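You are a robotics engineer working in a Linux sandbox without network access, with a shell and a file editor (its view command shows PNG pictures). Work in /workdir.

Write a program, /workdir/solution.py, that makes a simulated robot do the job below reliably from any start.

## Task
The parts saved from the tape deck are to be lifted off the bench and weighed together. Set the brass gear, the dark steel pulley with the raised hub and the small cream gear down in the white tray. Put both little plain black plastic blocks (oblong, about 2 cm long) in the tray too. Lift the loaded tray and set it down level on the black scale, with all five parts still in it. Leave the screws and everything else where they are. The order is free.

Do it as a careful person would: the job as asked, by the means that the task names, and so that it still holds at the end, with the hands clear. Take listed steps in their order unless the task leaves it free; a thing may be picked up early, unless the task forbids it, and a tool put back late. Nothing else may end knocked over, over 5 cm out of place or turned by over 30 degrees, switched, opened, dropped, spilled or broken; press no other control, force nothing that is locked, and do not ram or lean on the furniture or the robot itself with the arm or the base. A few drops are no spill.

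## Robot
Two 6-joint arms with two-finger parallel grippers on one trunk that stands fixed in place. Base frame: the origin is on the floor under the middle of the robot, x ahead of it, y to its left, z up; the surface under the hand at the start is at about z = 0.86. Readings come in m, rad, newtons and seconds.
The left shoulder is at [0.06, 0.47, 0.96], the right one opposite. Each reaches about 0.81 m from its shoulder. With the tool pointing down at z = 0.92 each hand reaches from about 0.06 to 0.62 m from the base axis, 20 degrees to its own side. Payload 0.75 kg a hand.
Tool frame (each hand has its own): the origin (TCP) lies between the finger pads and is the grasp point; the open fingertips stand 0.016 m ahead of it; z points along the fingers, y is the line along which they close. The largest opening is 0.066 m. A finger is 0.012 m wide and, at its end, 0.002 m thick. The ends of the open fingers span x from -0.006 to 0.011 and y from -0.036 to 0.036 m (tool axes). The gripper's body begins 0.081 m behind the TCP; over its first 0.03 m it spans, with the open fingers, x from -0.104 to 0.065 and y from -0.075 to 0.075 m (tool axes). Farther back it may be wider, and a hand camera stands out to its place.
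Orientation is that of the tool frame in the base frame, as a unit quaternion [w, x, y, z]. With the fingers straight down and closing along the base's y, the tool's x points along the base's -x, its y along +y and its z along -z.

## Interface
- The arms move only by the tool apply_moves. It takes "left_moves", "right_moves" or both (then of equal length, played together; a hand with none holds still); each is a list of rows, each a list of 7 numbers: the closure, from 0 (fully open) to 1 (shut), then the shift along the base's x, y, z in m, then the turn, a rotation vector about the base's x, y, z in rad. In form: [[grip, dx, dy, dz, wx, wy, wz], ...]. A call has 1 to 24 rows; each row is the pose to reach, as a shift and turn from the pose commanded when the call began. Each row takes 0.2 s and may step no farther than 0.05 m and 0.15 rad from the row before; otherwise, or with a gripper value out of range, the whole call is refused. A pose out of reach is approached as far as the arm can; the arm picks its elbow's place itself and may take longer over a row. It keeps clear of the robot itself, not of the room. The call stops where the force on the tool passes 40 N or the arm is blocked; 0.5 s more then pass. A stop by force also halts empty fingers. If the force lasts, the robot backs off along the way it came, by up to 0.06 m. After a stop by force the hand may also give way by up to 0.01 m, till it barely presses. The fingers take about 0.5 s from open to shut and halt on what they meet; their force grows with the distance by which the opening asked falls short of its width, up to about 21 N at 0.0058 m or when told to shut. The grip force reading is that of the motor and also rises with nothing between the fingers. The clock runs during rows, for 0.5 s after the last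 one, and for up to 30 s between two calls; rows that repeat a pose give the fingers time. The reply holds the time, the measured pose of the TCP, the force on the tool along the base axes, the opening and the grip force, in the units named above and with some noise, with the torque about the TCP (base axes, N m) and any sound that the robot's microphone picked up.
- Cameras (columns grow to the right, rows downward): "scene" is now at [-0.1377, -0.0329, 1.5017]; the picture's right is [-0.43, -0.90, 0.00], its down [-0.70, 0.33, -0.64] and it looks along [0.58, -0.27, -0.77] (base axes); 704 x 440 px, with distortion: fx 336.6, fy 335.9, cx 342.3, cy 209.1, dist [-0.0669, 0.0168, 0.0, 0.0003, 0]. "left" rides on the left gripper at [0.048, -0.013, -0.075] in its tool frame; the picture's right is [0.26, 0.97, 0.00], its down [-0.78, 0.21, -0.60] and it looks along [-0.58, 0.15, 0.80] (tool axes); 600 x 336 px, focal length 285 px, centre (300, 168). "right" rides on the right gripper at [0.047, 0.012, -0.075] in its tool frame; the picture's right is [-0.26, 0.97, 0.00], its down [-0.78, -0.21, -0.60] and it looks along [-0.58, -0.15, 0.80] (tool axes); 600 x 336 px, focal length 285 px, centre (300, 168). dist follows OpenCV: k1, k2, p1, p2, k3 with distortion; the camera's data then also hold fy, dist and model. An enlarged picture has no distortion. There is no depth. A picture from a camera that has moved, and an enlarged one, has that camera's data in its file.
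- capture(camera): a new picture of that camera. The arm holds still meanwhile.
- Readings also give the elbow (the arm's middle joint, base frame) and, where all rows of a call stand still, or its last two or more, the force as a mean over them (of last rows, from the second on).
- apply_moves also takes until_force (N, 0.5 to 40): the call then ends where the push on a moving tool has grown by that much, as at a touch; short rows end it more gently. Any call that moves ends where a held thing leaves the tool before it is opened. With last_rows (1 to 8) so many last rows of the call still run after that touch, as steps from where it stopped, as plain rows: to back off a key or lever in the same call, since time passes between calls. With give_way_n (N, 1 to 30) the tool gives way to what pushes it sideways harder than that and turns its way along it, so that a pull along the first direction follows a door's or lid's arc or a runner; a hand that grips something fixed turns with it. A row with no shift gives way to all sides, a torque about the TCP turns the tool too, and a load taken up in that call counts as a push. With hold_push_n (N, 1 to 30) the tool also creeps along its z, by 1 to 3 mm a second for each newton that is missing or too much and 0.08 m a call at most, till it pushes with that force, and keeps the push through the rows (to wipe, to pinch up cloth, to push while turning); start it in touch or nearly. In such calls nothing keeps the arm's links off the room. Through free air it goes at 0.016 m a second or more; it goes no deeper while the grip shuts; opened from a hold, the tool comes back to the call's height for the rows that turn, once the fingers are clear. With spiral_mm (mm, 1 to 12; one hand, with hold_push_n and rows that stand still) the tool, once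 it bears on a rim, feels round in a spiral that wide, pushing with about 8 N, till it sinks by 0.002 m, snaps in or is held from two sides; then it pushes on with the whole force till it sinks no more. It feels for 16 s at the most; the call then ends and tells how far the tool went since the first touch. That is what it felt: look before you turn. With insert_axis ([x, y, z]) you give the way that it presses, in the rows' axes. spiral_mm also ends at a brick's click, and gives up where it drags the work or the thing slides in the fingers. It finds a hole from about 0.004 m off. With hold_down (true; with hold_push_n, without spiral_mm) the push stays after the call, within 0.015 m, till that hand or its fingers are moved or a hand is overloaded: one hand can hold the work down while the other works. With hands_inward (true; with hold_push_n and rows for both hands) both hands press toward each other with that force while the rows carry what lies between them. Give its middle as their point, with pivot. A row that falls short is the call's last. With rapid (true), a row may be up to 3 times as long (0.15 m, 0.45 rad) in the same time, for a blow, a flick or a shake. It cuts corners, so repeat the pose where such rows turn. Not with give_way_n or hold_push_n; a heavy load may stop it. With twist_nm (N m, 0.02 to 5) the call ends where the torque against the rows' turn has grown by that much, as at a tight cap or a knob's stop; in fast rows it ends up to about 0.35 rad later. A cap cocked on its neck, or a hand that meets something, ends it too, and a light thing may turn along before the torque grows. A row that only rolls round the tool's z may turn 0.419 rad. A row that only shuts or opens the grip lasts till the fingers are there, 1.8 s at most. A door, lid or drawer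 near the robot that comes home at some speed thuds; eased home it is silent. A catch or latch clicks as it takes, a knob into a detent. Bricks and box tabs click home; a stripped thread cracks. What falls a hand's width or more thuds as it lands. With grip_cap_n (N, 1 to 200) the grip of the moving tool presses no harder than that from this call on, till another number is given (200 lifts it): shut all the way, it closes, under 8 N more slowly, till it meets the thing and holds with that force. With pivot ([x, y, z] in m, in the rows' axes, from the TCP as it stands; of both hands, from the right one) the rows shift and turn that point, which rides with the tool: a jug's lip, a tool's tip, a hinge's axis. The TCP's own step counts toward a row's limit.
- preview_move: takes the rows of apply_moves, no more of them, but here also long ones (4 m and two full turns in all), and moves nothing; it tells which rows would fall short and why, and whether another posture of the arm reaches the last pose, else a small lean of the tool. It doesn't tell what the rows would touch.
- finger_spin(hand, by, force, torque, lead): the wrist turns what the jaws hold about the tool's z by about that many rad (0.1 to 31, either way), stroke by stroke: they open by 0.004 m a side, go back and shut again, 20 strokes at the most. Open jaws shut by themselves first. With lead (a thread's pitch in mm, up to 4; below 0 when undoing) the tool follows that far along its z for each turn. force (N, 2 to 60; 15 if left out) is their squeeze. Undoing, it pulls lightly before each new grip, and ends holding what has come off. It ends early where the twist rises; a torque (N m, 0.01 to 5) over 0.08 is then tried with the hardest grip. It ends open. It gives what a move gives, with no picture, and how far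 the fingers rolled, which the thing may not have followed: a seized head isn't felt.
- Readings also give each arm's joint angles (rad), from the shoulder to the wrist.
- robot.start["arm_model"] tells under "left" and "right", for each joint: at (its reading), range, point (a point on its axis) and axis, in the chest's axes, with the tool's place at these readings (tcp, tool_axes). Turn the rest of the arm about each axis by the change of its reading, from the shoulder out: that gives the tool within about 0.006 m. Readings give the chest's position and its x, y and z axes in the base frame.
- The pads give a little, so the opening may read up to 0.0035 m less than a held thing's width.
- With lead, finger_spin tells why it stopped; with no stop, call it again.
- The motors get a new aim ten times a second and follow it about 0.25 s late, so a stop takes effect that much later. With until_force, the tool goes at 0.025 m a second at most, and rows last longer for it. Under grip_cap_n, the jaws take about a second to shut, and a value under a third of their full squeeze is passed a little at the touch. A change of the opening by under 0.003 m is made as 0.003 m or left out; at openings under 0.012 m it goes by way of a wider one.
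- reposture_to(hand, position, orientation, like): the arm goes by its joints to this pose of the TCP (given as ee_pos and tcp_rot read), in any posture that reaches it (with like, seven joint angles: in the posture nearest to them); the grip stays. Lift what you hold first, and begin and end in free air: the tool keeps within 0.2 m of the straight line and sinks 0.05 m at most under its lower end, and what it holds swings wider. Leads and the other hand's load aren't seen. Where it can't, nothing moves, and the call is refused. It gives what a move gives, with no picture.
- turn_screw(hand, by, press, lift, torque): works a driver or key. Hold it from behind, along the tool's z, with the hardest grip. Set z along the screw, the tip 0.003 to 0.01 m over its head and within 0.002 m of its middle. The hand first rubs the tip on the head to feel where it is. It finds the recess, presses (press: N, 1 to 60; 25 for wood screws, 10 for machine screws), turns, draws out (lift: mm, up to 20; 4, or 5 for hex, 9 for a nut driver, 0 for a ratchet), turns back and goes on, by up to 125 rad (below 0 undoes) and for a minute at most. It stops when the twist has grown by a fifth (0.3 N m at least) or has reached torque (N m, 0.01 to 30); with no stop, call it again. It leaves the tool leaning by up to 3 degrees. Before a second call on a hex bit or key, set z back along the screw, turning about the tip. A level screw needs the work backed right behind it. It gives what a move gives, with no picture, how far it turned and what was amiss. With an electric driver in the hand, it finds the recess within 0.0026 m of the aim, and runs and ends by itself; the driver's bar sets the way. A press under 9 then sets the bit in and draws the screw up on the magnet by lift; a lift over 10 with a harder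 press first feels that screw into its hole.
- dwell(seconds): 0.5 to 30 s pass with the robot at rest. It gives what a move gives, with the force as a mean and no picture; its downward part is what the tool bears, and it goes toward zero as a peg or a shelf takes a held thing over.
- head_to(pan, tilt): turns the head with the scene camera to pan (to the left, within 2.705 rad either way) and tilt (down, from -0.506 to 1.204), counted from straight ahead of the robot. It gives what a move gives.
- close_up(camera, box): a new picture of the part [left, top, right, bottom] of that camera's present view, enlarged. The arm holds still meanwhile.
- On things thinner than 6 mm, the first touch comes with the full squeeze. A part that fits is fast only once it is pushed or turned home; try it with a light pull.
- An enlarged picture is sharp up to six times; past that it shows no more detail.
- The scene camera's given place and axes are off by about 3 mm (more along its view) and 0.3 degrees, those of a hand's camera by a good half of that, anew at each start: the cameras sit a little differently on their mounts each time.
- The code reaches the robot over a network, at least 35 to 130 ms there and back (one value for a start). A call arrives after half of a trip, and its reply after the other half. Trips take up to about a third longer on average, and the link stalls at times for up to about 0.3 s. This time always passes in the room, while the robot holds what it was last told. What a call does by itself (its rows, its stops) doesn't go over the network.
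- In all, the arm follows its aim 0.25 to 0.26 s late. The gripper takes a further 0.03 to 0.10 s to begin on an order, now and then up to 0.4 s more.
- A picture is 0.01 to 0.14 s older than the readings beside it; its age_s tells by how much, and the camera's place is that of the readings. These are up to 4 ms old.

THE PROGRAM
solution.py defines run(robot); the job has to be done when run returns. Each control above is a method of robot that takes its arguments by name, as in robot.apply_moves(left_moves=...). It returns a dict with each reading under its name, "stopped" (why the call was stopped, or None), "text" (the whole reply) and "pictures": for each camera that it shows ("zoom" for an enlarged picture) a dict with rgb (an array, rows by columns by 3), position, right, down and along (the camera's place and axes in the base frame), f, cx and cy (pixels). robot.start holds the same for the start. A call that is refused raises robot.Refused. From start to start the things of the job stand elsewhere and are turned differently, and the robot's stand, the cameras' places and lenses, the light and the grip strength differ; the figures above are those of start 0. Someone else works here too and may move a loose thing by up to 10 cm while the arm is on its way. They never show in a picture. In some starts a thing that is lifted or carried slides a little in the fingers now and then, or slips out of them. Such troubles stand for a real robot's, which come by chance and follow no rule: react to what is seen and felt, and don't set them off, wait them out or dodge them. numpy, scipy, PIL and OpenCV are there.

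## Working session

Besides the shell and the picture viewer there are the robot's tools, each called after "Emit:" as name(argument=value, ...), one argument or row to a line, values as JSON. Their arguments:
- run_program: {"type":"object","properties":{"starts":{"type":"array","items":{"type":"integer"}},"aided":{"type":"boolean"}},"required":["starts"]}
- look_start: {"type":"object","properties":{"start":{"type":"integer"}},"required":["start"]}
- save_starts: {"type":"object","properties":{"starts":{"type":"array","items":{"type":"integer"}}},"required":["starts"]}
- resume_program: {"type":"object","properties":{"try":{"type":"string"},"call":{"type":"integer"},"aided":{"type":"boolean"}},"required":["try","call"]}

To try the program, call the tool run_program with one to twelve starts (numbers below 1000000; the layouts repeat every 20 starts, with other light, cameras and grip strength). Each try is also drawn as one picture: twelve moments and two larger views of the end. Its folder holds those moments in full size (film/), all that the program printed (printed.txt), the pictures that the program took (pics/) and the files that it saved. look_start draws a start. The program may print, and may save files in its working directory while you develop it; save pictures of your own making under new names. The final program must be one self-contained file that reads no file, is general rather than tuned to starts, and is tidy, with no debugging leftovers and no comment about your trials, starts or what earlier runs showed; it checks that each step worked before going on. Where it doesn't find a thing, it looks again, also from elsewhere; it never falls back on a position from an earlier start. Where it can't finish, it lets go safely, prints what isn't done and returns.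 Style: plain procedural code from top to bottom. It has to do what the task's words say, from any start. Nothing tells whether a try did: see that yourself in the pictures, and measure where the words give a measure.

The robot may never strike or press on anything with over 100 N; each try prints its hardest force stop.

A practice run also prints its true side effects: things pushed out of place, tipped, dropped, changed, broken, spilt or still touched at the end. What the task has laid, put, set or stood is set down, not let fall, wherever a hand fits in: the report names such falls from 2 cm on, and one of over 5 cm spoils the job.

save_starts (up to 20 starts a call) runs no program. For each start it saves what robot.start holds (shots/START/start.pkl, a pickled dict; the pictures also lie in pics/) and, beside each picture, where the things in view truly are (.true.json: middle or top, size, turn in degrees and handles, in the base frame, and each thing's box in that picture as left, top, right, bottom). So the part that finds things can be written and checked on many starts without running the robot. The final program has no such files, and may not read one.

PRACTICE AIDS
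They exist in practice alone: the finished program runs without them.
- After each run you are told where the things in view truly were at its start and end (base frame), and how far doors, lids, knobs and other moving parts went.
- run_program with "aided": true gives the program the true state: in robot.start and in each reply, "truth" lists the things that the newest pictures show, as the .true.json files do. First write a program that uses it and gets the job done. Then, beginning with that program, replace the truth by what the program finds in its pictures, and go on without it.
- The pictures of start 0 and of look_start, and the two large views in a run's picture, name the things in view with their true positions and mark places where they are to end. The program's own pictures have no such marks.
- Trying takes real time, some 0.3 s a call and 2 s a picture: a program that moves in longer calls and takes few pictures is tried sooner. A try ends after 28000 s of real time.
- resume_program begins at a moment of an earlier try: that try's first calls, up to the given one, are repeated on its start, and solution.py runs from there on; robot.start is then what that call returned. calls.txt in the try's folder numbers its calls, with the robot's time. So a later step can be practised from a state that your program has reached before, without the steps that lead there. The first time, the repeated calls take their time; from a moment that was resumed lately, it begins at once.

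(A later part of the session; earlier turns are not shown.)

```bash
cd /workdir; sed -n 1,420p dev/sol.py
```

```text
"""Put the five tape deck parts in the white tray and set the loaded tray on the black scale.

A thing is a dict of kind, place (the middle of its underside) and yaw.
A pose of a hand is x, y, z of the point between the fingertips, then heading, pitch and roll:
with all three at zero the fingers point down and close along y, and pitch leans them ahead.
"""
import cv2
import numpy as np
from scipy import ndimage
from scipy.optimize import least_squares
from scipy.spatial.transform import Rotation

BENCH_Z = 0.86
UP = np.array([0.0, 0.0, 1.0])

# Every thing is a stack of rounded slabs: (length, width, corner radius, bottom, top).
SLABS = {
    "gear": [(0.036, 0.036, 0.018, 0.0, 0.005), (0.012, 0.012, 0.006, 0.0, 0.012)],
    "pulley": [(0.039, 0.039, 0.0195, 0.0, 0.006), (0.013, 0.013, 0.0065, 0.0, 0.014)],
    "pinion": [(0.025, 0.025, 0.0125, 0.0, 0.006), (0.010, 0.010, 0.005, 0.0, 0.013)],
    "block": [(0.0165, 0.0095, 0.001, 0.0, 0.0065)],
    "block body": [(0.0155, 0.0075, 0.001, 0.0, 0.0058)],
    "block top": [(0.0155, 0.0075, 0.001, 0.0052, 0.0058)],
    "tray": [(0.170, 0.120, 0.010, 0.015, 0.016)],
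    "tray body": [(0.170, 0.120, 0.010, 0.002, 0.016)],
    "scale": [(0.220, 0.170, 0.016, 0.013, 0.018)],
}
WANTED = {"pulley": 1, "gear": 1, "pinion": 1, "block": 2}
TRAY_FLOOR = 0.004
SCALE_HEIGHT = SLABS["scale"][0][4]

# The top view of the bench: its near right corner, its size in cells, and the size of a cell.
MAP_ORIGIN = np.array([0.12, -0.70])
MAP_CELLS = (640, 1160)
CELL = 0.001
MAP_Z = BENCH_Z + 0.003
RIGHT_END = -0.6  # Parts are sought no farther to the right, where the arm would have to fold back.
HEAD_POSES = [(-0.12, 0.88), (0.15, 0.80), (-0.40, 0.95)]

SHOULDER = {"left": np.array([0.06, 0.47, 0.96]), "right": np.array([0.06, -0.47, 0.96])}
PARKED = {"left": np.array([0.26, 0.48, 1.07, 0, 0, 0]), "right": np.array([0.26, -0.50, 1.07, 0, 0, 0])}
WIDEST = 0.066
TIP_TO_WRIST = 0.216
WRIST_REACH = 0.572
WRIST_SWING = 1.9
PITCHES = (0.0, 0.2, 0.35, 0.5, 0.62)
CLEAR = 0.016
HOVER = 0.032
TRANSIT = 0.11
GENTLE = 6
TRAY_GAP = 0.028
TRAY_LIFT = 0.042

# Outlines of the right hand's open fingertips as its camera sees them, in the tool frame.
FINGERTIPS = np.array([[(5.3, -45.0, 16), (7.8, -33.2, 16), (-1.5, -33.2, 16), (-8.9, -38.4, 16)],
                       [(-6.6, 35.3, 16), (-1.5, 33.2, 16), (7.8, 33.2, 16), (4.9, 43.2, 16)]]) / 1000


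# ---------------------------------------------------------------- geometry

def turn(angle):
    return Rotation.from_rotvec(np.multiply.outer(angle, UP)).as_matrix()


def wrap(angle, period=2 * np.pi):
    return (angle + period / 2) % period - period / 2


def distance(a, b):
    """Distance along the bench."""
    return np.linalg.norm(np.asarray(a)[..., :2] - np.asarray(b)[..., :2], axis=-1)


def solid(thing):
    """Corner points of a thing."""
    angles = (np.arange(32) + 0.5) * np.pi / 16
    ring = np.column_stack([np.cos(angles), np.sin(angles)])
    points = []
    for length, width, radius, bottom, top in SLABS[thing["kind"]]:
        flat = np.sign(ring) * [length / 2 - radius, width / 2 - radius] + radius * ring
        points += [np.column_stack([flat, np.full(32, z)]) for z in (bottom, top)]
    return np.vstack(points) @ turn(thing["yaw"]).T + thing["place"]


def outside(thing, points):
    """How far points lie outside a thing's footprint; below zero within it."""
    length, width, radius = SLABS[thing["kind"]][0][:3]
    local = (points[..., :2] - thing["place"][:2]) @ turn(thing["yaw"])[:2, :2]
    beyond = np.abs(local) - [length / 2 - radius, width / 2 - radius]
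    return np.linalg.norm(np.maximum(beyond, 0), axis=-1) + np.minimum(beyond.max(axis=-1), 0) - radius


def apart(a, b):
    """How far the corners of a thing lie apart in two of its poses."""
    return distance(solid(a), solid(b)).max()


def carried_along(thing, old, new):
    """A thing that lay on another, once that one has moved."""
    swing = new["yaw"] - old["yaw"]
    return dict(thing, place=new["place"] + turn(swing) @ (thing["place"] - old["place"]), yaw=thing["yaw"] + swing)


def count_of(things, kind):
    return sum(thing["kind"] == kind for thing in things)


def grid(*axes):
    """All combinations of the values of some axes, one to a row."""
    return np.stack(np.meshgrid(*axes, indexing="ij"), -1).reshape(-1, len(axes))


def map_points(z):
    cells = np.stack(np.meshgrid(*map(np.arange, MAP_CELLS), indexing="ij"), -1)
    return np.dstack([MAP_ORIGIN + CELL * cells, np.full(MAP_CELLS, z)])


def map_value(layer, points):
    cells = np.clip(np.round((points[..., :2] - MAP_ORIGIN) / CELL).astype(int), 0, np.array(MAP_CELLS) - 1)
    return layer[cells[..., 0], cells[..., 1]]


def room_from(mask):
    """A map of the distance to the nearest marked cell."""
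    return cv2.distanceTransform(np.uint8(~mask), cv2.DIST_L2, 5) * CELL


def disc(radius):
    size = 2 * int(radius / CELL) + 1
    return cv2.getStructuringElement(cv2.MORPH_ELLIPSE, (size, size))


# ---------------------------------------------------------------- pictures

def camera_axes(view):
    return np.column_stack([view["right"], view["down"], view["along"]])


def project(view, points):
    local = (points - view["position"]) @ camera_axes(view)
    return view["f"] * local[..., :2] / np.maximum(local[..., 2:], 0.005) + [view["cx"], view["cy"]]


def margin(view, pixels):
    """Distance of pixels from the border of a picture."""
    size = np.array(view["rgb"].shape[1::-1]) - 1
    return np.minimum(pixels, size - pixels).min(axis=-1)


def channels(rgb):
    return np.moveaxis(cv2.GaussianBlur(rgb.astype(np.float32), (0, 0), 0.9), -1, 0)


def warmth(rgb):
    """High on the orange bench, lit or shaded, and low on the things that lie on it."""
    red, green, _ = channels(rgb)
    return np.log(np.maximum(red - green, 0) + 0.06 * red + 6)


def orangeness(rgb):
    """Like warmth, but the same in light and in shade."""
    red, green, _ = channels(rgb)
    return np.log(np.maximum(red - green, 0) / (red + green + 10) + 0.05)


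def blueness(rgb):
    return np.log(channels(rgb)[2] + 6)


def silhouette(view, points, count):
    """Points spread along the outline of a convex solid, and the outward normals in the picture."""
    pixels = project(view, points)
    order = cv2.convexHull(pixels.astype(np.float32), returnPoints=False)[:, 0]
    order = np.append(order, order[0])
    along = np.append(0, np.cumsum(np.linalg.norm(np.diff(points[order], axis=0), axis=1)))
    marks = (np.arange(count) + 0.5) * along[-1] / count
    spread = np.column_stack([np.interp(marks, along, points[order, k]) for k in range(3)])
    return spread, normals_of(np.diff(pixels[order], axis=0)[np.searchsorted(along, marks) - 1])


def normals_of(tangents):
    return tangents[:, ::-1] * [1, -1] / np.linalg.norm(tangents, axis=1, keepdims=True)


def contrast(image, pixels, normals, width):
    """How much the image rises from just inside to just outside an outline."""
    inner, outer = (ndimage.map_coordinates(image, [p[..., 1], p[..., 0]], order=1, cval=np.nan)
                    for p in (pixels - width * normals, pixels + width * normals))
    return np.nan_to_num(outer - inner)


def fit(view, image, thing, reach):
    """Slide and turn a thing's outline onto the edges of a picture.

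    The thing comes back with the share of its outline that lies on an edge, and their strength."""
    shifts = grid(np.linspace(-1, 1, 9), np.linspace(-1, 1, 9), [0])
    pixel = np.linalg.norm(thing["place"] - view["position"]) / view["f"]
    length, width = SLABS[thing["kind"]][0][:2]
    swing = 0.0 if length == width else 0.15 if width > 0.1 else 0.5
    while True:
        span = max(1.5, reach / 4 / pixel)
        soft = cv2.GaussianBlur(image, (0, 0), span / 3)
        tries = []
        for yaw in np.unique(thing["yaw"] + np.linspace(-swing, swing, 9)):
            points, normals = silhouette(view, solid(dict(thing, yaw=yaw)), 64)
            jump = contrast(soft, project(view, points + reach * shifts[:, None]), normals, span)
            edge = np.tanh(jump / 0.6).mean(axis=1)
            k = edge.argmax()
            tries.append(dict(thing, place=thing["place"] + reach * shifts[k], yaw=yaw,
                              edge=edge[k], share=(jump[k] > 0.2).mean()))
        thing = max(tries, key=lambda t: t["edge"])
        if reach / 4 < 0.6 * pixel:
            return thing
        reach, swing = reach / 2, swing / 2


def colours(view, thing):
    """Colours of the pixels within a thing's outline, and of those just round it."""
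    mask = np.ones(view["rgb"].shape[:2], np.uint8)
    cv2.fillConvexPoly(mask, cv2.convexHull(np.int32(np.round(project(view, solid(thing))))), 0)
    pixel = np.linalg.norm(thing["place"] - view["position"]) / view["f"]
    off = cv2.distanceTransform(mask, cv2.DIST_L2, 3) * pixel
    within = cv2.erode(1 - mask, np.ones((3, 3))) > 0
    return view["rgb"][within] + 1.0, view["rgb"][(off > 0.0025) & (off < 0.006)] + 1.0


def top_view(views, z):
    """Pictures laid flat on a level plane; rows run along x."""
    points = map_points(z)
    flat, depth = np.zeros(MAP_CELLS + (3,), np.uint8), np.zeros(MAP_CELLS)
    for view in views:
        pixels = project(view, points).astype(np.float32)
        inside = margin(view, pixels)
        better = inside > depth
        flat[better] = cv2.remap(view["rgb"], pixels, None, cv2.INTER_LINEAR)[better]
        depth[better] = inside[better]
    return flat


def covered_by(things, eye, grow):
    """The cells of the top view that some things stand on or hide from an eye."""
    mask = np.zeros(MAP_CELLS, np.uint8)
    for points in map(solid, things):
        flat = eye + (points - eye) * (MAP_Z - eye[2]) / (points[:, 2:] - eye[2])
        cells = np.round((np.vstack([flat, points])[:, :2] - MAP_ORIGIN) / CELL).astype(np.int32)
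        cv2.fillConvexPoly(mask, cv2.convexHull(cells[:, ::-1].copy()), 1)
    return cv2.dilate(mask, disc(grow)) > 0


def dips(image, size, full):
    """From 0 to 1: how far the image dips under its surroundings, in spots smaller than size."""
    around = cv2.morphologyEx(cv2.GaussianBlur(image, (0, 0), 1.2), cv2.MORPH_CLOSE, np.ones((size, size)))
    return np.clip((around - image - 0.15) / full, 0, 1)


def candidates(likeness, kind, z, count):
    """The things of a kind whose footprints fit a likeness map best."""
    length, width = SLABS[kind][0][:2]
    shrink, steps, border = (4, 18, 0.03) if width > 0.1 else (1, 1 if length == width else 8, 0.005 + width / 12)
    small = cv2.blur(likeness.astype(np.float32), (shrink, shrink))[::shrink, ::shrink]
    cell = CELL * shrink
    half = int(0.75 * np.hypot(length, width) / cell) + 3
    cells = grid(*[np.arange(-half, half + 1)] * 2).reshape(2 * half + 1, -1, 2)
    yaws, scores = np.arange(steps) * np.pi / steps, []
    for yaw in yaws:
        off = outside({"kind": kind, "place": np.zeros(3), "yaw": yaw}, cell * cells)
        core, ring = off <= 0, (off > 0.002) & (off <= border)
        scores.append(cv2.filter2D(small, -1, core / core.sum() - ring / ring.sum()))
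    best = np.max(scores, axis=0)
    peaks = np.argwhere(best == ndimage.maximum_filter(best, int(1.5 * width / cell)))
    peaks = peaks[np.argsort(-best[tuple(peaks.T)])[:count]]
    return [{"kind": kind, "place": np.append(MAP_ORIGIN + cell * np.array([i, j]), z),
             "yaw": yaws[np.argmax([s[i, j] for s in scores])], "like": best[i, j]} for i, j in peaks]


# ---------------------------------------------------------------- the scene camera

def aim_head(job, pan, tilt):
    job["now"] = job["robot"].head_to(pan=pan, tilt=tilt)
    job["wide"] = job["robot"].capture(camera="scene")["pictures"]["scene"]


def close_up(job, middle, width):
    """An enlarged picture of the scene, so many pixels wide, about a pixel."""
    size = np.array(job["wide"]["rgb"].shape[1::-1])
    half = size * min(width / size[0], 1) / 2
    middle = np.clip(middle, half, size - half)
    box = [int(v) for v in np.concatenate([middle - half, middle + half])]
    return job["robot"].close_up(camera="scene", box=box)["pictures"]["zoom"]


def look_at(job, place, radius):
    wide = job["wide"]
    span = radius * wide["f"] / ((place - wide["position"]) @ wide["along"])
    return close_up(job, project(wide, place), 2.7 * span)


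def look_over_bench(job):
    """Enlarged pictures that together cover the bench within the arms' reach."""
    wide = job["wide"]
    width = 0.72 * wide["f"]
    half = np.array([0.5, 0.31]) * width
    pixels = project(wide, grid([0.17, 0.73], [-0.62, 0.43], [BENCH_Z]))
    low = np.maximum(pixels.min(axis=0), 0) + half
    high = np.minimum(pixels.max(axis=0), wide["rgb"].shape[1::-1]) - half
    counts = np.ceil(np.maximum(high - low, 0) / (2 * half - 28)).astype(int) + 1
    return [close_up(job, middle, width) for middle in grid(*map(np.linspace, low, high, counts))]


def bench_colour(flat):
    red, green, blue = channels(flat)
    return np.median(flat[(red > 1.25 * green) & (green > 1.2 * blue) & (red > 60)], axis=0)


def find_large(job, kind, flat):
    """Where the white tray or the black scale may be in a top view, the best match first."""
    red, green, blue = channels(flat)
    bench = job["bench"]
    pale = (blue + 4) / (red + 4) > 1.6 * bench[2] / bench[0]
    if kind == "tray":
        likeness = pale * np.clip(green / bench[1] - 0.2, 0, 1)
    else:
        likeness = pale & (red < 0.33 * bench[0]) & (flat.max(axis=-1) > 0)
    return [thing for thing in candidates(likeness, kind, BENCH_Z, 2) if thing["like"] > 0.25]


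def refine_large(view, thing, reach):
    """The scale, or the tray on the bench or on the scale, fitted to a picture."""
    if thing["kind"] == "scale":
        return fit(view, warmth(view["rgb"]), thing, reach)
    if thing["place"][2] < MAP_Z:
        return fit(view, warmth(view["rgb"]) - blueness(view["rgb"]), thing, reach)
    return dict(fit(view, -blueness(view["rgb"]), dict(thing, kind="tray body"), reach), kind="tray")


def display_end(flat, scale):
    """The scale, turned so that its x runs away from the display and the button."""
    patch = grid(np.linspace(0.07, 0.09, 5), np.linspace(-0.02, 0.02, 9), [0]) @ turn(scale["yaw"]).T
    ahead, behind = (map_value(flat[..., 1], scale["place"] + side * patch).mean() for side in (1, -1))
    return dict(scale, yaw=scale["yaw"] + np.pi * (ahead > behind))


def merit(part, view, bench):
    """Up to 4 for a sharp outline that holds the colour of its kind and has bare bench round it."""
    within, around = colours(view, part)
    if len(within) < 10 or len(around) < 10 or part["edge"] < 0.42:
        return 0.0
    own, (red, green, blue) = np.median(within, axis=0), np.median(around, axis=0)
    yellow, light = (own[1] - own[2]) / (own[1] + own[2] + 10), np.quantile(within[:, 1], 0.75)
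    on_bench = 0.10 < (red - green) / (red + green) < 0.36 and (green - blue) / (green + blue) > 0.13
    coloured = {"gear": yellow > 0.24, "pulley": yellow < 0.2, "pinion": yellow < 0.24 and light > 0.45 * red,
                "block": light < 0.35 * bench[0]}[part["kind"]]
    warm = around[:, 0] - around[:, 1]
    hue = warm / (around[:, 0] + around[:, 1] + 10)
    bare = (hue > 0.75 * np.quantile(hue, 0.7)) & (warm > 0.3 * np.quantile(warm, 0.7))
    return (2 * part["like"] + part["share"] + bare.mean()) * (on_bench and coloured)


def failed_grasps(job, part):
    return [grasp for grasp in job["failed"] if distance(grasp, part["place"]) < 0.012]


def find_loose(job, views, least):
    """Add to the job the parts still to be fetched that lie on the bench in some pictures.

    A newcomer, which lies where no clutter was at first, needs only the least merit.
    Once all parts of a kind are known, nothing of the first clutter is taken for one."""
    flat, loose, eye = top_view(views, MAP_Z), job["loose"], views[0]["position"]
    bench, room = bench_colour(flat), room_from(job["fixed"])
    flat[covered_by([job["tray"], job["scale"]], eye, 0.002)] = bench
    large = np.maximum(dips(warmth(flat), 51, 0.5), dips(orangeness(flat), 51, 0.4))
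    for kind in WANTED:
        known, found = job["known"][kind] >= WANTED[kind], []
        likeness = (dips(warmth(flat), 21, 0.7) if kind == "block" else large) * ~(job["fixed"] & known)
        images = [warmth(view["rgb"]) + orangeness(view["rgb"]) * (kind != "block") for view in views]
        for part in candidates(likeness * (map_points(MAP_Z)[..., 1] > RIGHT_END), kind, BENCH_Z, 10):
            k = np.argmax([margin(view, project(view, part["place"])) for view in views])
            part = fit(views[k], images[k], part, 0.004)
            part["merit"] = merit(part, views[k], bench)
            if part["merit"] > (least if map_value(room, part["place"]) > 0.005 else np.inf if known else 3.56):
                found.append(part)
        wanted = WANTED[kind] - min(count_of(job["loaded"], kind), count_of(job["fetched"], kind))
        for part in sorted(found, key=lambda part: -part["merit"]):
            if (count_of(loose, kind) < wanted and len(failed_grasps(job, part)) < 5
                    and all(outside(other, part["place"]) > 0.003 for other in loose + [job["tray"]])):
                loose.append(part)
        job["known"][kind] = max(job["known"][kind], count_of(loose, kind) + WANTED[kind] - wanted)
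    job["fixed"] &= ~covered_by([job["tray"], job["scale"]] + loose, job["wide"]["position"], 0.003)


def find_loaded(view, tray):
    """The parts that lie in the tray, told apart by colour and by the size of the disc that they fill.

    Steel may glint as white as the tray, but its edges show, so a wheel's rim counts most."""
    floor = tray["place"][2] + TRAY_FLOOR
    flat, points = top_view([view], floor + 0.004), map_points(floor)
    _, green, blue = channels(flat) + 5
    dark = dips(blueness(flat), 51, 0.5)
    marked = (dark > 0.06) | (cv2.morphologyEx(blueness(flat), cv2.MORPH_GRADIENT, disc(0.001)) > 0.08)
    radii = CELL * np.hypot(*np.mgrid[-21:22, -21:22])
    free, loaded = outside(tray, points) < -0.007, []
    for kind, signs, radius, least in (("gear", green > 1.4 * blue, 0.019, 0.45), ("pulley", marked, 0.0205, 0.72),
                                       ("pinion", marked, 0.0135, 0.62), *[("block", dark, 0.008, 0.45)] * 2):
        weights = (radii <= radius) * (1.0 if kind == "block" else (radii + CELL) ** 3)
        filled = cv2.filter2D(np.float32(signs * free), -1, weights / weights.sum())
        note("in tray", kind, filled.max())
        if filled.max() > least:
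            loaded.append({"kind": kind, "place": points[filled == filled.max()][0], "yaw": 0.0})
            free &= distance(points, loaded[-1]["place"]) > radius + 0.005
    return loaded


def map_marks(job):
    """Mark what is not bare bench, and find the bench's near edge."""
    red, green, blue = channels(job["flat"]) + 4
    bench = job["bench"]
    hue = (red - green) / (red + green) / ((bench[0] - bench[1]) / (bench[0] + bench[1]))
    yellow = (green - blue) / (green + blue) / ((bench[1] - bench[2]) / (bench[1] + bench[2]))
    odd = (hue < 0.6) | (hue > 1.9) | (yellow < 0.4)
    job["marks"] = odd | (dips(warmth(job["flat"]), 21, 0.5) > 0.7)
```

```bash
cd /workdir; sed -n 420,800p dev/sol.py
```

```text
    job["marks"] = odd | (dips(warmth(job["flat"]), 21, 0.5) > 0.7)
    job["bench_edge"] = MAP_ORIGIN[0] + CELL * np.argmax(odd.mean(axis=1) < 0.5)
    job.setdefault("fixed", job["marks"].copy())


def map_clutter(job):
    """Mark the things that are no part of the job; bulky ones count as tall."""
    clutter = job["marks"] & (map_points(MAP_Z)[..., 0] > job["bench_edge"] + 0.012)
    clutter &= ~covered_by([job["tray"], job["scale"]] + job["loose"], job["wide"]["position"], 0.006)
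    bulk = cv2.morphologyEx(np.uint8(clutter), cv2.MORPH_CLOSE, disc(0.003))
    bulk = cv2.morphologyEx(bulk, cv2.MORPH_OPEN, disc(0.022))
    job["clutter"] = clutter
    job["bulk"] = cv2.dilate(bulk, np.ones((28, 9)), anchor=(4, 0)) > 0


def survey(job):
    """Find the tray, the scale and the parts, with both hands parked; whether tray and scale were seen."""
    tiles = look_over_bench(job)
    job["flat"] = top_view(tiles, MAP_Z)
    job["bench"] = bench_colour(job["flat"])
    trays, scales = find_large(job, "tray", job["flat"]), find_large(job, "scale", job["flat"])
    if trays and "scale" in job and outside(job["scale"], trays[0]["place"]) < 0.035:
        job["scale"] = look_again(job, job["scale"])
    elif trays and scales:
        scale = refine_large(look_at(job, scales[0]["place"], 0.2), scales[0], 0.025)
        job["scale"] = display_end(top_view(tiles, BENCH_Z + SCALE_HEIGHT), scale)
    else:
        return False
    tray = trays[0]
    tray["place"][2] += SCALE_HEIGHT * (outside(job["scale"], tray["place"]) < 0.035)
    view = look_at(job, tray["place"], 0.16)
    job["tray"] = refine_large(view, tray, 0.03)
    note("tray", job["tray"]["place"], np.degrees(job["tray"]["yaw"]), job["tray"]["edge"], view=view, thing=job["tray"])
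    job["loaded"], job["loose"] = find_loaded(view, job["tray"]), []
    map_marks(job)
    find_loose(job, tiles, 2.6)
    return True


def look_again(job, last):
    """The tray or the scale as it stands now, seen past a hand: the same dict if it has not moved."""
    view = look_at(job, last["place"], 0.22)
    flat = top_view([view], last["place"][2] + SLABS[last["kind"]][0][4])
    tries = [refine_large(view, last, reach) for reach in (0.01, 0.025)]
    for found in find_large(job, last["kind"], flat):
        if distance(found["place"], last["place"]) < 0.13:
            place = np.append(found["place"][:2], last["place"][2])
            turned = last["yaw"] + wrap(found["yaw"] - last["yaw"], np.pi)
            tries += [refine_large(view, dict(last, place=place, yaw=yaw), 0.025) for yaw in (last["yaw"], turned)]
    best, still = max(tries, key=lambda thing: thing["edge"]), refine_large(view, last, 0.004)
    note("again", last["kind"], apart(best, last) * 1000, best["edge"], still["edge"], view=view, thing=best)
    moved = apart(best, last) > 0.012 and (best["edge"] > still["edge"] + 0.06 or still["edge"] < 0.2)
    return best if moved else last


# ---------------------------------------------------------------- the arms

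def tool_axes(pose):
    angles = pose[..., 3:] * [1, -1, 1]
    return Rotation.from_euler("ZYX", angles).as_matrix() * [-1, 1, -1]


def fingertip(pitch):
    """The point between the fingertips, in the tool frame; leaning, it is at their lower corner."""
    return np.array([0.003 + 0.008 * np.clip(pitch, 0, 0.6), 0.0, 0.016])


def tcp_of(pose):
    return pose[:3] - tool_axes(pose) @ fingertip(pose[4])


def bearing(hand, points):
    return np.arctan2(points[..., 1] - SHOULDER[hand][1], points[..., 0] - SHOULDER[hand][0])


def raised(pose, height):
    return pose + [0, 0, height, 0, 0, 0]


def wrist_from_shoulder(hand, pose):
    return pose[..., :3] - TIP_TO_WRIST * tool_axes(pose)[..., 2] - SHOULDER[hand]


def swung(hand, pose, height):
    """A pose once the shoulder alone has raised it by a height."""
    axis = np.cross(wrist_from_shoulder(hand, pose), UP)
    swing = Rotation.from_rotvec(axis * height / np.cross(axis, pose[:3] - SHOULDER[hand])[2]).as_matrix()
    return pose_of(hand, SHOULDER[hand] + swing @ (tcp_of(pose) - SHOULDER[hand]), swing @ tool_axes(pose))


def posture(job, hand):
    """The tool's place and axes as read, and how they change with each joint's angle."""
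    now, model = job["now"], job["model"][hand]
    position = np.array(now[hand + "_ee_pos"])
    axes = Rotation.from_quat(np.roll(now[hand + "_tcp_rot"], -1)).as_matrix()
    rotation, shift, columns = np.array(now["chest axes"]).T, np.array(now["chest position"]), []
    for at, point, axis, angle in zip(model["at"], np.array(model["point"]), np.array(model["axis"]),
                                      now[hand + "_joint angles"]):
        if axis.any():
            columns.append(np.append(np.cross(rotation @ axis, position - rotation @ point - shift), rotation @ axis))
            joint = Rotation.from_rotvec(axis * (angle - at)).as_matrix()
            rotation, shift = rotation @ joint, shift + rotation @ (point - joint @ point)
    return {"tcp": position, "axes": axes, "jacobian": np.transpose(columns)}


def true_tool(read, offsets):
    """The tool's place and axes once the joints' offsets are allowed for."""
    error = read["jacobian"] @ offsets
    return read["tcp"] + error[:3], Rotation.from_rotvec(error[3:]).as_matrix() @ read["axes"]


def pose_of(hand, tcp, axes):
    heading, pitch, roll = Rotation.from_matrix(axes * [-1, 1, -1]).as_euler("ZYX") * [1, -1, 1]
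    tip = tcp + axes @ fingertip(pitch)
    outward = bearing(hand, tip)
    return np.append(tip, [outward + wrap(heading - outward), pitch, roll])


def hand_pose(job, hand):
    return pose_of(hand, *true_tool(posture(job, hand), job["offsets"][hand]))


def send(job, hand, rows, **options):
    """Play rows of shifts and turns at the hand's present opening; whether they ran to their end."""
    rows = [[float(1 - job["gap"][hand] / WIDEST), *map(float, row)] for row in rows]
    job["now"] = job["robot"].apply_moves(**{hand + "_moves": rows}, **options)
    return job["now"]["stopped"] is None


def move(job, hand, goal, step=0.04):
    """One call that goes straight from where the hand is to a pose."""
    start = hand_pose(job, hand)
    way = goal - start
    count = int(np.clip(np.ceil(max(np.linalg.norm(way[:3]) / step, np.abs(way[3:]).sum() / (3 * step))), 1, 24))
    return send(job, hand, [np.append(tcp_of(pose) - tcp_of(start),
                                      Rotation.from_matrix(tool_axes(pose) @ tool_axes(start).T).as_rotvec())
                            for pose in np.linspace(start, goal, count + 1)[1:]])


def travel(job, hand, goal, leg=0.5, step=0.04):
    """Go straight to a pose in legs, each of which makes good the sag of the one before."""
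    start = hand_pose(job, hand)
    way = goal - start
    count = int(np.ceil(max(np.linalg.norm(way[:3]) / leg, np.abs(way[3:]).sum() / (4.5 * leg), 1)))
    return all(move(job, hand, pose, step) for pose in np.linspace(start, goal, count + 1)[1:])


def near(pose, goal, tolerance):
    error = np.abs(pose - goal)
    return error[:3].max() < tolerance and error[3:].max() < 10 * tolerance


def settle(job, hand, goal, tolerance):
    """Close in on a pose until the readings agree with it."""
    for _ in range(5):
        if near(hand_pose(job, hand), goal, tolerance) or not move(job, hand, goal, 0.02):
            break


def set_gap(job, hand, gap, force=200):
    job["gap"][hand] = np.clip(gap, 0, WIDEST)
    send(job, hand, np.zeros((2, 6)), grip_cap_n=force)


def finger_gap(job, hand):
    return job["now"][hand + "_finger_gap"]


def holding(job, hand):
    """Whether the fingers press on something that keeps them from closing as far as they were told to."""
    return finger_gap(job, hand) > job["gap"][hand] + 0.0008 and job["now"][hand + "_gripper_force"] > 1.5


def above(hand, pose):
    """A pose at transit height from which the hand comes down to a pose, drawn in to be in reach."""
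    high = np.append(pose[:2], [BENCH_Z + TRANSIT, *pose[3:]])
    wrist = wrist_from_shoulder(hand, high)
    spare = np.sqrt((WRIST_REACH - 0.01) ** 2 - wrist[2] ** 2) / np.linalg.norm(wrist[:2]) - 1
    high[:2] += wrist[:2] * min(spare, 0)
    return high


def approach(job, hand, pose, gap):
    """Open the fingers to a gap and come to hover where they point at a pose; whether the hand got there."""
    job["gap"][hand] = gap
    hover = swung(hand, pose, HOVER)
    hover[:3] -= HOVER * np.tan(pose[4]) * turn(pose[3])[:, 0]
    if travel(job, hand, above(hand, hover)) and travel(job, hand, hover, 0.05, 0.02):
        settle(job, hand, hover, 0.004)
    return near(hand_pose(job, hand), hover, 0.012)


def nod(job, hand, height):
    """Raise or lower the hand from the shoulder alone; gives how far it has risen.

    Friction holds the other joints still, so the fingers do not skid on what they touch."""
    before, swing = hand_pose(job, hand)[2], posture(job, hand)["jacobian"][:, 1]
    send(job, hand, np.linspace(0, swing * height / swing[2], int(abs(height) / 0.006) + 2)[1:])
    return hand_pose(job, hand)[2] - before


def rise(job, hand, height):
    """Lift the hand off what it rests on."""
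    for slack in (0.01, 0.003, 0.003, 0.003):
        if height > 0.003:
            height -= nod(job, hand, height + slack)


def line_up(job, hand, pose):
    """At its present height, bring the hand onto the arc by which the shoulder lowers it to a pose."""
    for _ in range(5):
        now = hand_pose(job, hand)
        start = swung(hand, pose, max(now[2] - pose[2], CLEAR))
        if near(now, start, 0.0025) or not move(job, hand, start, 0.01):
            break


def lower(job, hand, pose, beyond):
    """Bring the hand down to a pose, and at most so far beyond it, to rest lightly on what it meets.

    It has met something when it falls behind its command although the shoulder was under way."""
    line_up(job, hand, pose)
    start, height = job["now"][hand + "_joint angles"][1], hand_pose(job, hand)[2] - pose[2]
    slack, behind = 0.045, 0.0
    while height + beyond > 0.001 and slack > 0 and behind < (0.004 if height < 0.005 else 0.012):
        under_way = job["now"][hand + "_joint angles"][1] - start > 0.004
        step = min(np.clip(height + 0.001, 0.003, 0.01), height + beyond)
        sunk = -nod(job, hand, -step)
        height -= sunk
        if job["now"]["stopped"]:
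            return hand_pose(job, hand)
        if under_way:
            behind = 0.0 if sunk > 0.0015 else behind + step - sunk
        else:
            slack -= step - sunk
    for relief in (behind + 0.002, 0.003, 0.003):
        if nod(job, hand, relief) > 0.0005:
            break
    return hand_pose(job, hand)


def park(job, hand):
    """Rise clear of the bench, then go out of the scene camera's way."""
    pose = hand_pose(job, hand)
    if pose[2] < BENCH_Z + TRANSIT - 0.02:
        rise(job, hand, 0.02)
        travel(job, hand, raised(above(hand, pose), 0.01), step=0.025)
    for _ in range(3):
        if travel(job, hand, PARKED[hand]):
            break


# ---------------------------------------------------------------- the hand cameras

def hand_picture(job, hand):
    return dict(job["robot"].capture(camera=hand)["pictures"][hand], read=posture(job, hand))


def in_tool(picture):
    """A hand's picture with its camera placed in the tool frame."""
    read = picture["read"]
    right, down, along = (read["axes"].T @ camera_axes(picture)).T
    return dict(picture, position=(picture["position"] - read["tcp"]) @ read["axes"],
                right=right, down=down, along=along)


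def corrected(picture, offsets, mount):
    """A hand's picture with its camera placed where it truly is."""
    local, (tcp, axes) = in_tool(picture), true_tool(picture["read"], offsets)
    right, down, along = (axes @ camera_axes(local)).T
    return dict(picture, position=tcp + axes @ (local["position"] + mount), right=right, down=down, along=along)


def hand_view(job, hand):
    return corrected(hand_picture(job, hand), job["offsets"][hand], job["mount"][hand])


def measure_mount(hand, pictures):
    """How far a hand's camera sits from its given place, judged by the open fingertips."""
    view = in_tool(pictures[0])
    corners = FINGERTIPS * [1, 1 if hand == "right" else -1, 1]
    starts, ends = corners[:, :-1].reshape(-1, 3), corners[:, 1:].reshape(-1, 3)
    points = np.linspace(starts, ends, 10)[1:-1].reshape(-1, 3)
    normals = normals_of(np.tile(project(view, ends) - project(view, starts), (8, 1)))
    images = [np.log(channels(picture["rgb"])[0] + 6) for picture in pictures]
    mount = np.zeros(3)
    for reach in (0.006, 0.001):
        tries = mount + reach * grid(*[np.linspace(-1, 1, 19)] * 3)
        pixels = project(view, points - tries[:, None])
        edge = np.mean([np.tanh(np.abs(contrast(image, pixels, normals, 1.2)) / 1.5) for image in images], (0, 2))
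        mount = tries[np.argmax(edge - 500 * (tries ** 2).sum(axis=1))]
    return mount


def whiteness(rgb):
    """About 1 on the tray, -1 on the bench and 0 on dark things."""
    red, _, blue = channels(rgb) + 3
    return cv2.GaussianBlur(np.float32((red > 55) * (1.0 * (blue > 0.68 * red) - (blue < 0.6 * red))), (0, 0), 0.8)


def rim_matches(view, image, corners, span):
    """Points of the tray's rim, and the pixels and normals of the edges found near them."""
    points, normals = silhouette(view, corners, 200)
    far = ((project(view, points - 0.001 * UP) - project(view, points)) * normals).sum(axis=1) < 0
    points, normals = points[far], normals[far]
    pixels = project(view, points) + np.arange(-span, span + 0.1, 0.25)[:, None, None] * normals
    drop = -contrast(image, pixels, normals, 1.2)
    good = drop.max(axis=0) > 1.1
    return points[good], pixels[drop.argmax(axis=0), np.arange(len(points))][good], normals[good]


def measure_offsets(pictures, mount, tray):
    """The joints' offsets that lay the tray's rim onto its edges, and how many points then fit."""
    images, corners, offsets = [whiteness(picture["rgb"]) for picture in pictures], solid(tray), np.zeros(6)

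    def misses(offsets):
        return np.concatenate([((project(corrected(picture, offsets, mount), points) - pixels) * normals).sum(axis=1)
                               for picture, (points, pixels, normals) in zip(pictures, matches)])

    for span in (40, 28, 16, 8, 4, 4):
        matches = [rim_matches(corrected(picture, offsets, mount), image, corners, span)
                   for picture, image in zip(pictures, images)]
        offsets = least_squares(lambda x: np.append(misses(x), x / [0.01, 0.01, 0.01, 0.03, 0.03, 0.04]),
                                offsets, loss="soft_l1", x_scale=0.01).x
    return offsets, int((np.abs(misses(offsets)) < 1.5).sum())


def calibrate(job, hand):
    """Look at the tray from two sides to learn where the hand and its camera truly are.

    Gives whether the hand may go on; after three looks in vain it has to trust its readings."""
    if job["looks_left"][hand] == 0:
        return True
    job["looks_left"][hand] -= 1
    job["gap"][hand] = WIDEST
    tray, pictures = job["tray"], []
    for side in (-0.4, 0.4):
        heading = bearing(hand, tray["place"]) + side
        poses = np.array([[*(tray["place"] - turn(heading)[:, 0] * (0.06 + 0.25 * pitch) + UP * 0.1),
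                           heading, pitch, 0] for pitch in PITCHES])
        pose = above(hand, poses[np.argmax(np.append(in_reach(hand, poses)[:-1], True))])
        travel(job, hand, pose)
        settle(job, hand, pose, 0.008)
        pictures.append(hand_picture(job, hand))
    park(job, hand)
    if look_again(job, tray) is not tray:
        return False
    mount = measure_mount(hand, pictures)
    offsets, count = measure_offsets(pictures, mount, tray)
    note("calib", hand, np.degrees(offsets), mount * 1000, count)
    if count < 80:
        return False
    job["offsets"][hand], job["mount"][hand], job["looks_left"][hand] = offsets, mount, 0
    return True


def search_by_hand(job):
    """Look over the bench from close by, with each hand's camera, for parts not yet found."""
    for hand, side in (("left", 1), ("right", -1)):
        if job["loose"] or not calibrate(job, hand):
            return
        job["gap"][hand] = WIDEST
        for x, y, heading in ((0.20, 0.28, 0.0), (0.20, 0.08, 0.0), (0.36, 0.08, 0.0), (0.46, 0.12, -1.57)):
            if job["loose"] or not travel(job, hand, above(hand, np.array([x, side * y, 0, side * heading, 0, 0]))):
                break
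            view = hand_view(job, hand)
            find_loose(job, [view], 3.1)
            note("search", hand, len(job["loose"]), view=view)
        park(job, hand)


def sight(job, hand, part):
    """A part as the hand's camera sees it near its known place, or None.

    The camera looks at a slant, so the search starts from several places along the heading.
    A block's glossy sides may mirror the bench and leave only its top dark."""
    view, ahead = hand_view(job, hand), turn(hand_pose(job, hand)[3])[:, 0]
    image = warmth(view["rgb"]) + orangeness(view["rgb"])
    tries = [fit(view, image, dict(part, kind=shape, place=part["place"] + shift * ahead), reach)
             for shape in (("block body", "block top") if part["kind"] == "block" else (part["kind"],))
             for shift, reach in ((0, 0.009), (0, 0.004), (-0.009, 0.006), (0.009, 0.006))]
```

```bash
cd /workdir; sed -n 800,1130p dev/sol.py
```

```text
             for shift, reach in ((0, 0.009), (0, 0.004), (-0.009, 0.006), (0.009, 0.006))]
    seen = max(tries, key=lambda thing: thing["edge"])
    note("sight", seen["kind"], (seen["place"] - part["place"]) * 1000, seen["edge"], view=view, thing=seen)
    return dict(seen, kind=part["kind"]) if seen["edge"] > 0.3 else None


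# ---------------------------------------------------------------- planning

def in_reach(hand, poses):
    wrist = wrist_from_shoulder(hand, raised(poses, 0.01))
    return (np.linalg.norm(wrist, axis=1) < WRIST_REACH) & (np.abs(poses[:, 3] - bearing(hand, poses)) < WRIST_SWING)


def obstacles(job, skip):
    """Maps of the distance to the nearest low thing and to the nearest tall one."""
    points = map_points(MAP_Z)
    low = job["clutter"] | (np.abs(outside(job["tray"], points) + 0.001) < 0.0015) & (skip is not job["tray"])
    for thing in job["loose"] + job["loaded"] + [job["scale"]] * int(job["tray"]["place"][2] < MAP_Z):
        if thing is not skip:
            low |= outside(thing, points) < 0.001
    return room_from(low), room_from(job["bulk"])


def crowding(maps, poses, gap):
    """The cost of how near the fingers, the hand and its camera come to other things."""
    points = [(0.003 + x * (0.005 + 0.3 * up), side * (gap / 2 + 0.001 + 0.3 * up), 0.016 - up)
              for x in (-1, 1) for side in (-1, 1) for up in (0.0, 0.012, 0.04, 0.07)]
    points += [(0.003, side * (gap / 2 - 0.006), 0.016) for side in (-1, 1)]
    points += [(x, y, -0.081) for x, y in ((0, -0.075), (0, 0.075), (-0.104, -0.03), (-0.104, 0.03))]
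    points += [(0.065, y, -0.065) for y in (-0.03, 0.03)]
    points = poses[:, None, :3] + (np.array(points) - fingertip(0)) @ tool_axes(poses).transpose(0, 2, 1)
    room = np.min([np.hypot(map_value(layer, points), np.maximum(points[..., 2] - BENCH_Z - height, 0))
                   for layer, height in zip(maps, (0.018, 0.07))], axis=0)
    return 3 * np.exp(-room / 0.005).sum(axis=1)


def strain(hand, poses):
    """The cost of the arm's posture; endless out of reach."""
    cost = 2 * poses[:, 4] + 0.15 * (poses[:, 3] - bearing(hand, poses)) ** 2
    return np.where(in_reach(hand, poses), cost, np.inf)


def grasps(part, hand, pitch):
    """Ways to take a part: pose, the width between the fingers, and the cost of a poor hold."""
    length, width = SLABS[part["kind"]][0][:2]
    outward = bearing(hand, part["place"])
    if length == width:
        ways = [(heading, width, 0.0) for heading in np.arange(-7, 8) * 0.25]
    else:
        ways = [(wrap(part["yaw"] + quarter * np.pi / 2 + skew - outward), length if quarter % 2 else width,
                 (4 * pitch ** 2 if quarter % 2 else 0.8) + 5 * abs(skew))
                for quarter in range(4) for skew in (-0.25, 0, 0.25)]
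    return [(np.array([*part["place"], outward + heading, pitch, 0]), across, cost) for heading, across, cost in ways]


def spots_in_tray(job, part):
    """Places on the tray's floor, with their costs: the load is balanced and the walls' middles stay free."""
    tray = job["tray"]
    local = grid(np.linspace(-0.06, 0.06, 13), np.linspace(-0.036, 0.036, 9), [TRAY_FLOOR])
    wishes = np.array({"pulley": [(0.048, 0.016)], "gear": [(-0.048, -0.016)], "pinion": [(0.0, 0.0)],
                       "block": [(0.045, -0.03), (-0.045, 0.03)]}[part["kind"]])
    spots = local @ turn(tray["yaw"]).T + tray["place"]
    cost = 30 * distance(local[:, None], wishes).min(axis=1)
    cost += 5 * ((np.abs(local[:, 0]) < 0.025) & (np.abs(local[:, 1]) > 0.02))
    return spots, cost + 20 * (spots[:, 0] < job["bench_edge"] + 0.025)


def spots_on_bench(job, maps, part, hand):
    """Free places from which the other hand can take a part on, with their costs."""
    shoulder = SHOULDER["left" if hand == "right" else "right"]
    spots = grid(np.arange(job["bench_edge"] + 0.05, 0.5, 0.015), np.arange(-0.2, 0.2, 0.015), [BENCH_Z])
    spots = spots[(outside(job["tray"], spots) > 0.03) & (distance(spots, shoulder) < 0.6)]
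    cost = 8 + 15 * np.maximum(distance(spots, shoulder) - 0.54, 0) + 30 * (distance(part["place"], shoulder) < 0.61)
    return spots, cost + 40 * np.maximum(0.06 - np.minimum(*(map_value(layer, spots) for layer in maps)), 0)


def best_set_down(job, maps, part, hand, pitch):
    """The cheapest pose in which to set a part down, in the tray or else for the other hand."""
    length = SLABS[part["kind"]][0][0]
    spots, costs = map(np.concatenate, zip(spots_in_tray(job, part), spots_on_bench(job, maps, part, hand)))
    costs += 20 * np.exp(-(map_value(maps[0], spots) - length / 2) / 0.005)
    index, swing = grid(np.arange(len(spots)), np.arange(-4, 5) * 0.35).T
    index = index.astype(int)
    poses = np.column_stack([spots[index], bearing(hand, spots[index]) + swing, 0 * swing + pitch, 0 * swing])
    costs = costs[index] + strain(hand, poses) + crowding(maps, poses, length + 0.01)
    return costs.min(), poses[costs.argmin()]


def plan_transfer(job, part):
    """The hand, the grasp, the width across it and the set-down pose for a part, or None."""
    maps, plans = obstacles(job, part), []
    for hand in SHOULDER:
        for pitch in PITCHES:
            ways = grasps(part, hand, pitch)
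            costs = [cost + strain(hand, pose[None])[0] + crowding(maps, pose[None], width + 0.02)[0]
                     + 2 * sum(abs(wrap(pose[3] - old[3], np.pi)) < 0.2 for old in failed_grasps(job, part))
                     for pose, width, cost in ways]
            if np.isfinite(min(costs)):
                grasp, width, _ = ways[np.argmin(costs)]
                cost, goal = best_set_down(job, maps, part, hand, pitch)
                plans.append((min(costs) + cost, hand, grasp, width, goal))
    plans = [plan for plan in plans if plan[0] < 36]
    note("plan", part["kind"], *["%s%.1f:%.1f" % (p[1][0], p[2][4], p[0]) for p in plans])
    return min(plans, key=lambda plan: plan[0])[1:] if plans else None


def spot_on_scale(scale):
    """The middle of the scale's plate, clear of the display and the button."""
    return scale["place"] + turn(scale["yaw"]) @ [0.012, 0, SCALE_HEIGHT]


def on_scale(job):
    """Whether the tray has been set down with its present load and stands square on the scale's plate."""
    tray, scale = job["tray"], job["scale"]
    return (job["weighed"] and distance(tray["place"], spot_on_scale(scale)) < 0.022
            and abs(wrap(tray["yaw"] - scale["yaw"] - np.pi / 2, np.pi)) < 0.3)


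def tray_carries(job, maps, hand):
    """The ways for a hand to take the tray by a wall's middle and set it on the scale: cost, hand and two poses."""
    tray, scale, plans = job["tray"], job["scale"], []
    for quarter, flip, end, pitch in grid(range(4), [0, np.pi], [-np.pi / 2, np.pi / 2], PITCHES):
        poses = []
        for place, yaw in ((tray["place"], tray["yaw"]), (spot_on_scale(scale), scale["yaw"] + end)):
            along = yaw + quarter * np.pi / 2
            wall = place + turn(along) @ [0, 0.084 if quarter % 2 else 0.059, TRAY_FLOOR]
            outward = bearing(hand, wall)
            poses.append([*wall, outward + wrap(along + flip - outward), pitch, 0])
        poses = np.array(poses)
        cost = strain(hand, poses).sum() + crowding(maps, poses[:1], TRAY_GAP)[0] + 4 * pitch + 6 * (quarter % 2)
        cost += 0.5 * abs(poses[1, 3] - poses[0, 3]) + 30 * max(0.28 - distance(poses, SHOULDER[hand]).min(), 0)
        plans.append((cost, hand, *poses))
    return plans


def plan_weighing(job):
    """The hand, the grasp and the set-down pose for the tray, or None."""
    maps = obstacles(job, job["tray"])
    best = min((plan for hand in SHOULDER for plan in tray_carries(job, maps, hand)), key=lambda plan: plan[0])
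    note("weigh", *best)
    return best[1:] if np.isfinite(best[0]) else None


def route(job, hand, goal, middle, radius):
    """A short way for a load at carrying height, over bare bench and clear of tall things.

    The load is a disc; its middle is given from the fingertips, in axes that turn with the heading."""
    start, tall, ways = hand_pose(job, hand), room_from(job["bulk"]), []
    low = room_from(job["clutter"] | covered_by(job["loose"], job["wide"]["position"], 0.008))
    farthest = distance([start, goal], SHOULDER[hand]).max()
    for share, dx, dy in grid([0.3, 0.5, 0.7], *[np.linspace(-0.12, 0.12, 13)] * 2):
        via = start + share * (goal - start) + [dx, dy, 0, 0, 0, 0]
        path = np.vstack([np.linspace(start, via, 15), np.linspace(via, goal, 15)])
        path = path[:, :3] + turn(path[:, 3]) @ middle
        risk = 400 * np.maximum(radius - map_value(tall, path), 0) + (map_value(low, path) < 0.015)
        risk += 5 * (path[:, 0] < job["bench_edge"] + 0.025)
        cost = distance(path[1:], path[:-1]) @ (1 + risk[1:]) + 0.01 * np.hypot(dx, dy)
        ways.append((cost + (distance(via, SHOULDER[hand]) > farthest), via))
    return min(ways, key=lambda way: way[0])[1], goal


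# ---------------------------------------------------------------- the steps

def carry(job, hand, goal, middle, radius):
    """Carry a load low over the bench to a pose; whether it got there in the fingers."""
    return all(travel(job, hand, pose, 0.06, 0.02) and holding(job, hand)
               for pose in route(job, hand, goal, middle, radius))


def set_down(job, hand, goal=None):
    """Lower what a hand holds until it stands, at a pose or else where it is, let go and park."""
    if holding(job, hand):
        if goal is None:
            goal = hand_pose(job, hand)
            goal[2] = BENCH_Z
        lower(job, hand, goal, 0.01)
        note("set", (hand_pose(job, hand) - goal)[:3] * 1000, np.degrees((hand_pose(job, hand) - goal)[3:]))
    set_gap(job, hand, max(finger_gap(job, hand) + 0.011, 0.018))
    park(job, hand)


def pinch(job, hand, part, width):
    """Close on a part; whether it is held. A hard squeeze would shoot a light block away."""
    if part["kind"] == "block":
        for short in (0.004, 0.007):
            if not holding(job, hand):
                set_gap(job, hand, width - short, force=GENTLE)
    else:
        set_gap(job, hand, 0.0)
    note("gap", finger_gap(job, hand), width, job["now"][hand + "_gripper_force"])
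    return holding(job, hand) and -0.007 < finger_gap(job, hand) - width < 0.005


def pick(job, hand, part, grasp, width):
    """Take a part off the bench by its sides; whether it is in the fingers afterwards.

    Where the fingertips touch down is the bench's height for this hand, unless they sit on something."""
    leeway = [0.0025 + 0.1 * SLABS[part["kind"]][0][1], 0.005]
    seen = sight(job, hand, part) if approach(job, hand, grasp, width + 0.022) else None
    for highest in BENCH_Z + np.array([0.005, 0.009, 0.012]):
        if seen is None:
            break
        aim = np.array([*seen["place"], grasp[3] + seen["yaw"] - part["yaw"], *grasp[4:]])
        down = lower(job, hand, aim, aim[2] - BENCH_Z + 0.008)
        note("down", (down - aim)[:3] * 1000, np.degrees((down - aim)[3:]))
        if job["now"]["stopped"] or down[2] > BENCH_Z + 0.016:
            break
        seen = sight(job, hand, dict(seen, place=np.append(aim[:2], min(down[2], highest))))
        if seen and down[2] < highest and np.all(np.abs((seen["place"] - down[:3]) @ turn(down[3]))[:2] < leeway):
            if pinch(job, hand, part, width):
                rise(job, hand, HOVER)
                return holding(job, hand)
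            set_gap(job, hand, width + 0.022)
            break
        rise(job, hand, CLEAR)
    return False


def transfer(job, part):
    """Bring a part from the bench into the tray, or to where the other hand can take it."""
    map_clutter(job)
    note("survey", *["%s %.3f %.3f," % (p["kind"], *p["place"][:2]) for p in job["loose"]], job=job)
    plan = plan_transfer(job, part)
    if plan is None:
        job["failed"].append(np.append(part["place"], np.zeros(3)))
        return
    hand, grasp, width, goal = plan
    if not calibrate(job, hand):
        return
    note("transfer", hand, grasp, goal)
    if not pick(job, hand, part, grasp, width):
        job["failed"].append(grasp)
    for _ in range(4):
        if not holding(job, hand):
            break
        if carry(job, hand, swung(hand, goal, HOVER), np.zeros(3), 0.045):
            tray = look_again(job, job["tray"])
            if tray is job["tray"]:
                job["fetched"] += [part] * int(outside(tray, goal) < 0)
                job["weighed"] = False
                set_down(job, hand, goal)
                return
            job["tray"], job["loaded"] = tray, [carried_along(other, job["tray"], tray) for other in job["loaded"]]
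            goal = best_set_down(job, obstacles(job, part), part, hand, goal[4])[1]
    set_down(job, hand)


def take_tray(job, hand, grasp):
    """Pinch the tray's wall and lift the tray; whether it is in the fingers afterwards."""
    tray = job["tray"]
    if not approach(job, hand, grasp, TRAY_GAP) or look_again(job, tray) is not tray:
        return False
    note("hover", view=hand_view(job, hand), thing=job["tray"])
    down = lower(job, hand, grasp, 0.006 + tray["place"][2] - BENCH_Z)
    note("down", (down - grasp)[:3] * 1000, np.degrees((down - grasp)[3:]))
    if down[2] > grasp[2] + 0.0075:
        return False
    set_gap(job, hand, 0.0)
    note("gap", finger_gap(job, hand))
    if not holding(job, hand) or finger_gap(job, hand) > 0.005:
        set_gap(job, hand, TRAY_GAP)
        return False
    rise(job, hand, CLEAR)
    settle(job, hand, raised(grasp, BENCH_Z + TRAY_LIFT - tray["place"][2]), 0.004)
    return holding(job, hand)


def weigh(job):
    """Carry the tray, low and level, onto the scale.

    The tray hides much of the scale, so if that seems to have moved, the hand backs off for a clear look."""
    map_clutter(job)
    plan = plan_weighing(job)
    if plan is None or not calibrate(job, plan[0]):
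        return
    hand, grasp, goal = plan
    middle = (job["tray"]["place"] - grasp[:3]) @ turn(grasp[3])
    take_tray(job, hand, grasp)
    back, sure = hand_pose(job, hand), False
    for _ in range(4):
        if holding(job, hand) and carry(job, hand, swung(hand, goal, TRAY_LIFT - SCALE_HEIGHT), middle, 0.115):
            if sure or look_again(job, job["scale"]) is job["scale"]:
                set_down(job, hand, goal)
                job["weighed"], job["failed"] = True, []
                return
            carry(job, hand, back, middle, 0.115)
            scale = look_again(job, job["scale"])
            moved = carried_along({"place": goal[:3], "yaw": goal[3]}, job["scale"], scale)
            goal = np.array([*moved["place"], moved["yaw"], *goal[4:]])
            sure, job["scale"] = scale is job["scale"], scale
    set_down(job, hand)


def missing(job):
    return [kind for kind in WANTED for _ in range(WANTED[kind] - count_of(job["loaded"], kind))]


def work(job):
    """Look, do the next step and look again, until the job is seen to be done; gives what is not."""
    for hand in SHOULDER:
        park(job, hand)
    aim_head(job, *HEAD_POSES[0])
    looks = weighings = 0
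    for rounds_left in range(30, -1, -1):
        seen = survey(job)
        if rounds_left == 0:
            break
        if seen and missing(job) and looks in (1, 2):
            search_by_hand(job)
        if seen and job["loose"]:
            looks = 0
            transfer(job, min(job["loose"], key=lambda part: len(failed_grasps(job, part)) // 2))
        elif (not seen or missing(job)) and looks < len(HEAD_POSES):
            looks += 1
            aim_head(job, *HEAD_POSES[looks % len(HEAD_POSES)])
        elif seen and not on_scale(job) and weighings < 6:
            weighings += 1
            weigh(job)
        else:
            break
    if not seen:
        return ["the tray or the scale is not to be seen"]
    return (["a %s is not seen in the tray" % kind for kind in missing(job)]
            + ["the tray is not set down on the middle of the scale"] * (not on_scale(job)))


def run(robot):
    job = {"robot": robot, "now": robot.start, "model": robot.start["arm_model"],
           "known": dict.fromkeys(WANTED, 0), "fetched": [], "failed": [], "weighed": False,
           "gap": {hand: WIDEST for hand in SHOULDER}, "looks_left": {hand: 3 for hand in SHOULDER},
           "offsets": {hand: np.zeros(6) for hand in SHOULDER}, "mount": {hand: np.zeros(3) for hand in SHOULDER}}
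```

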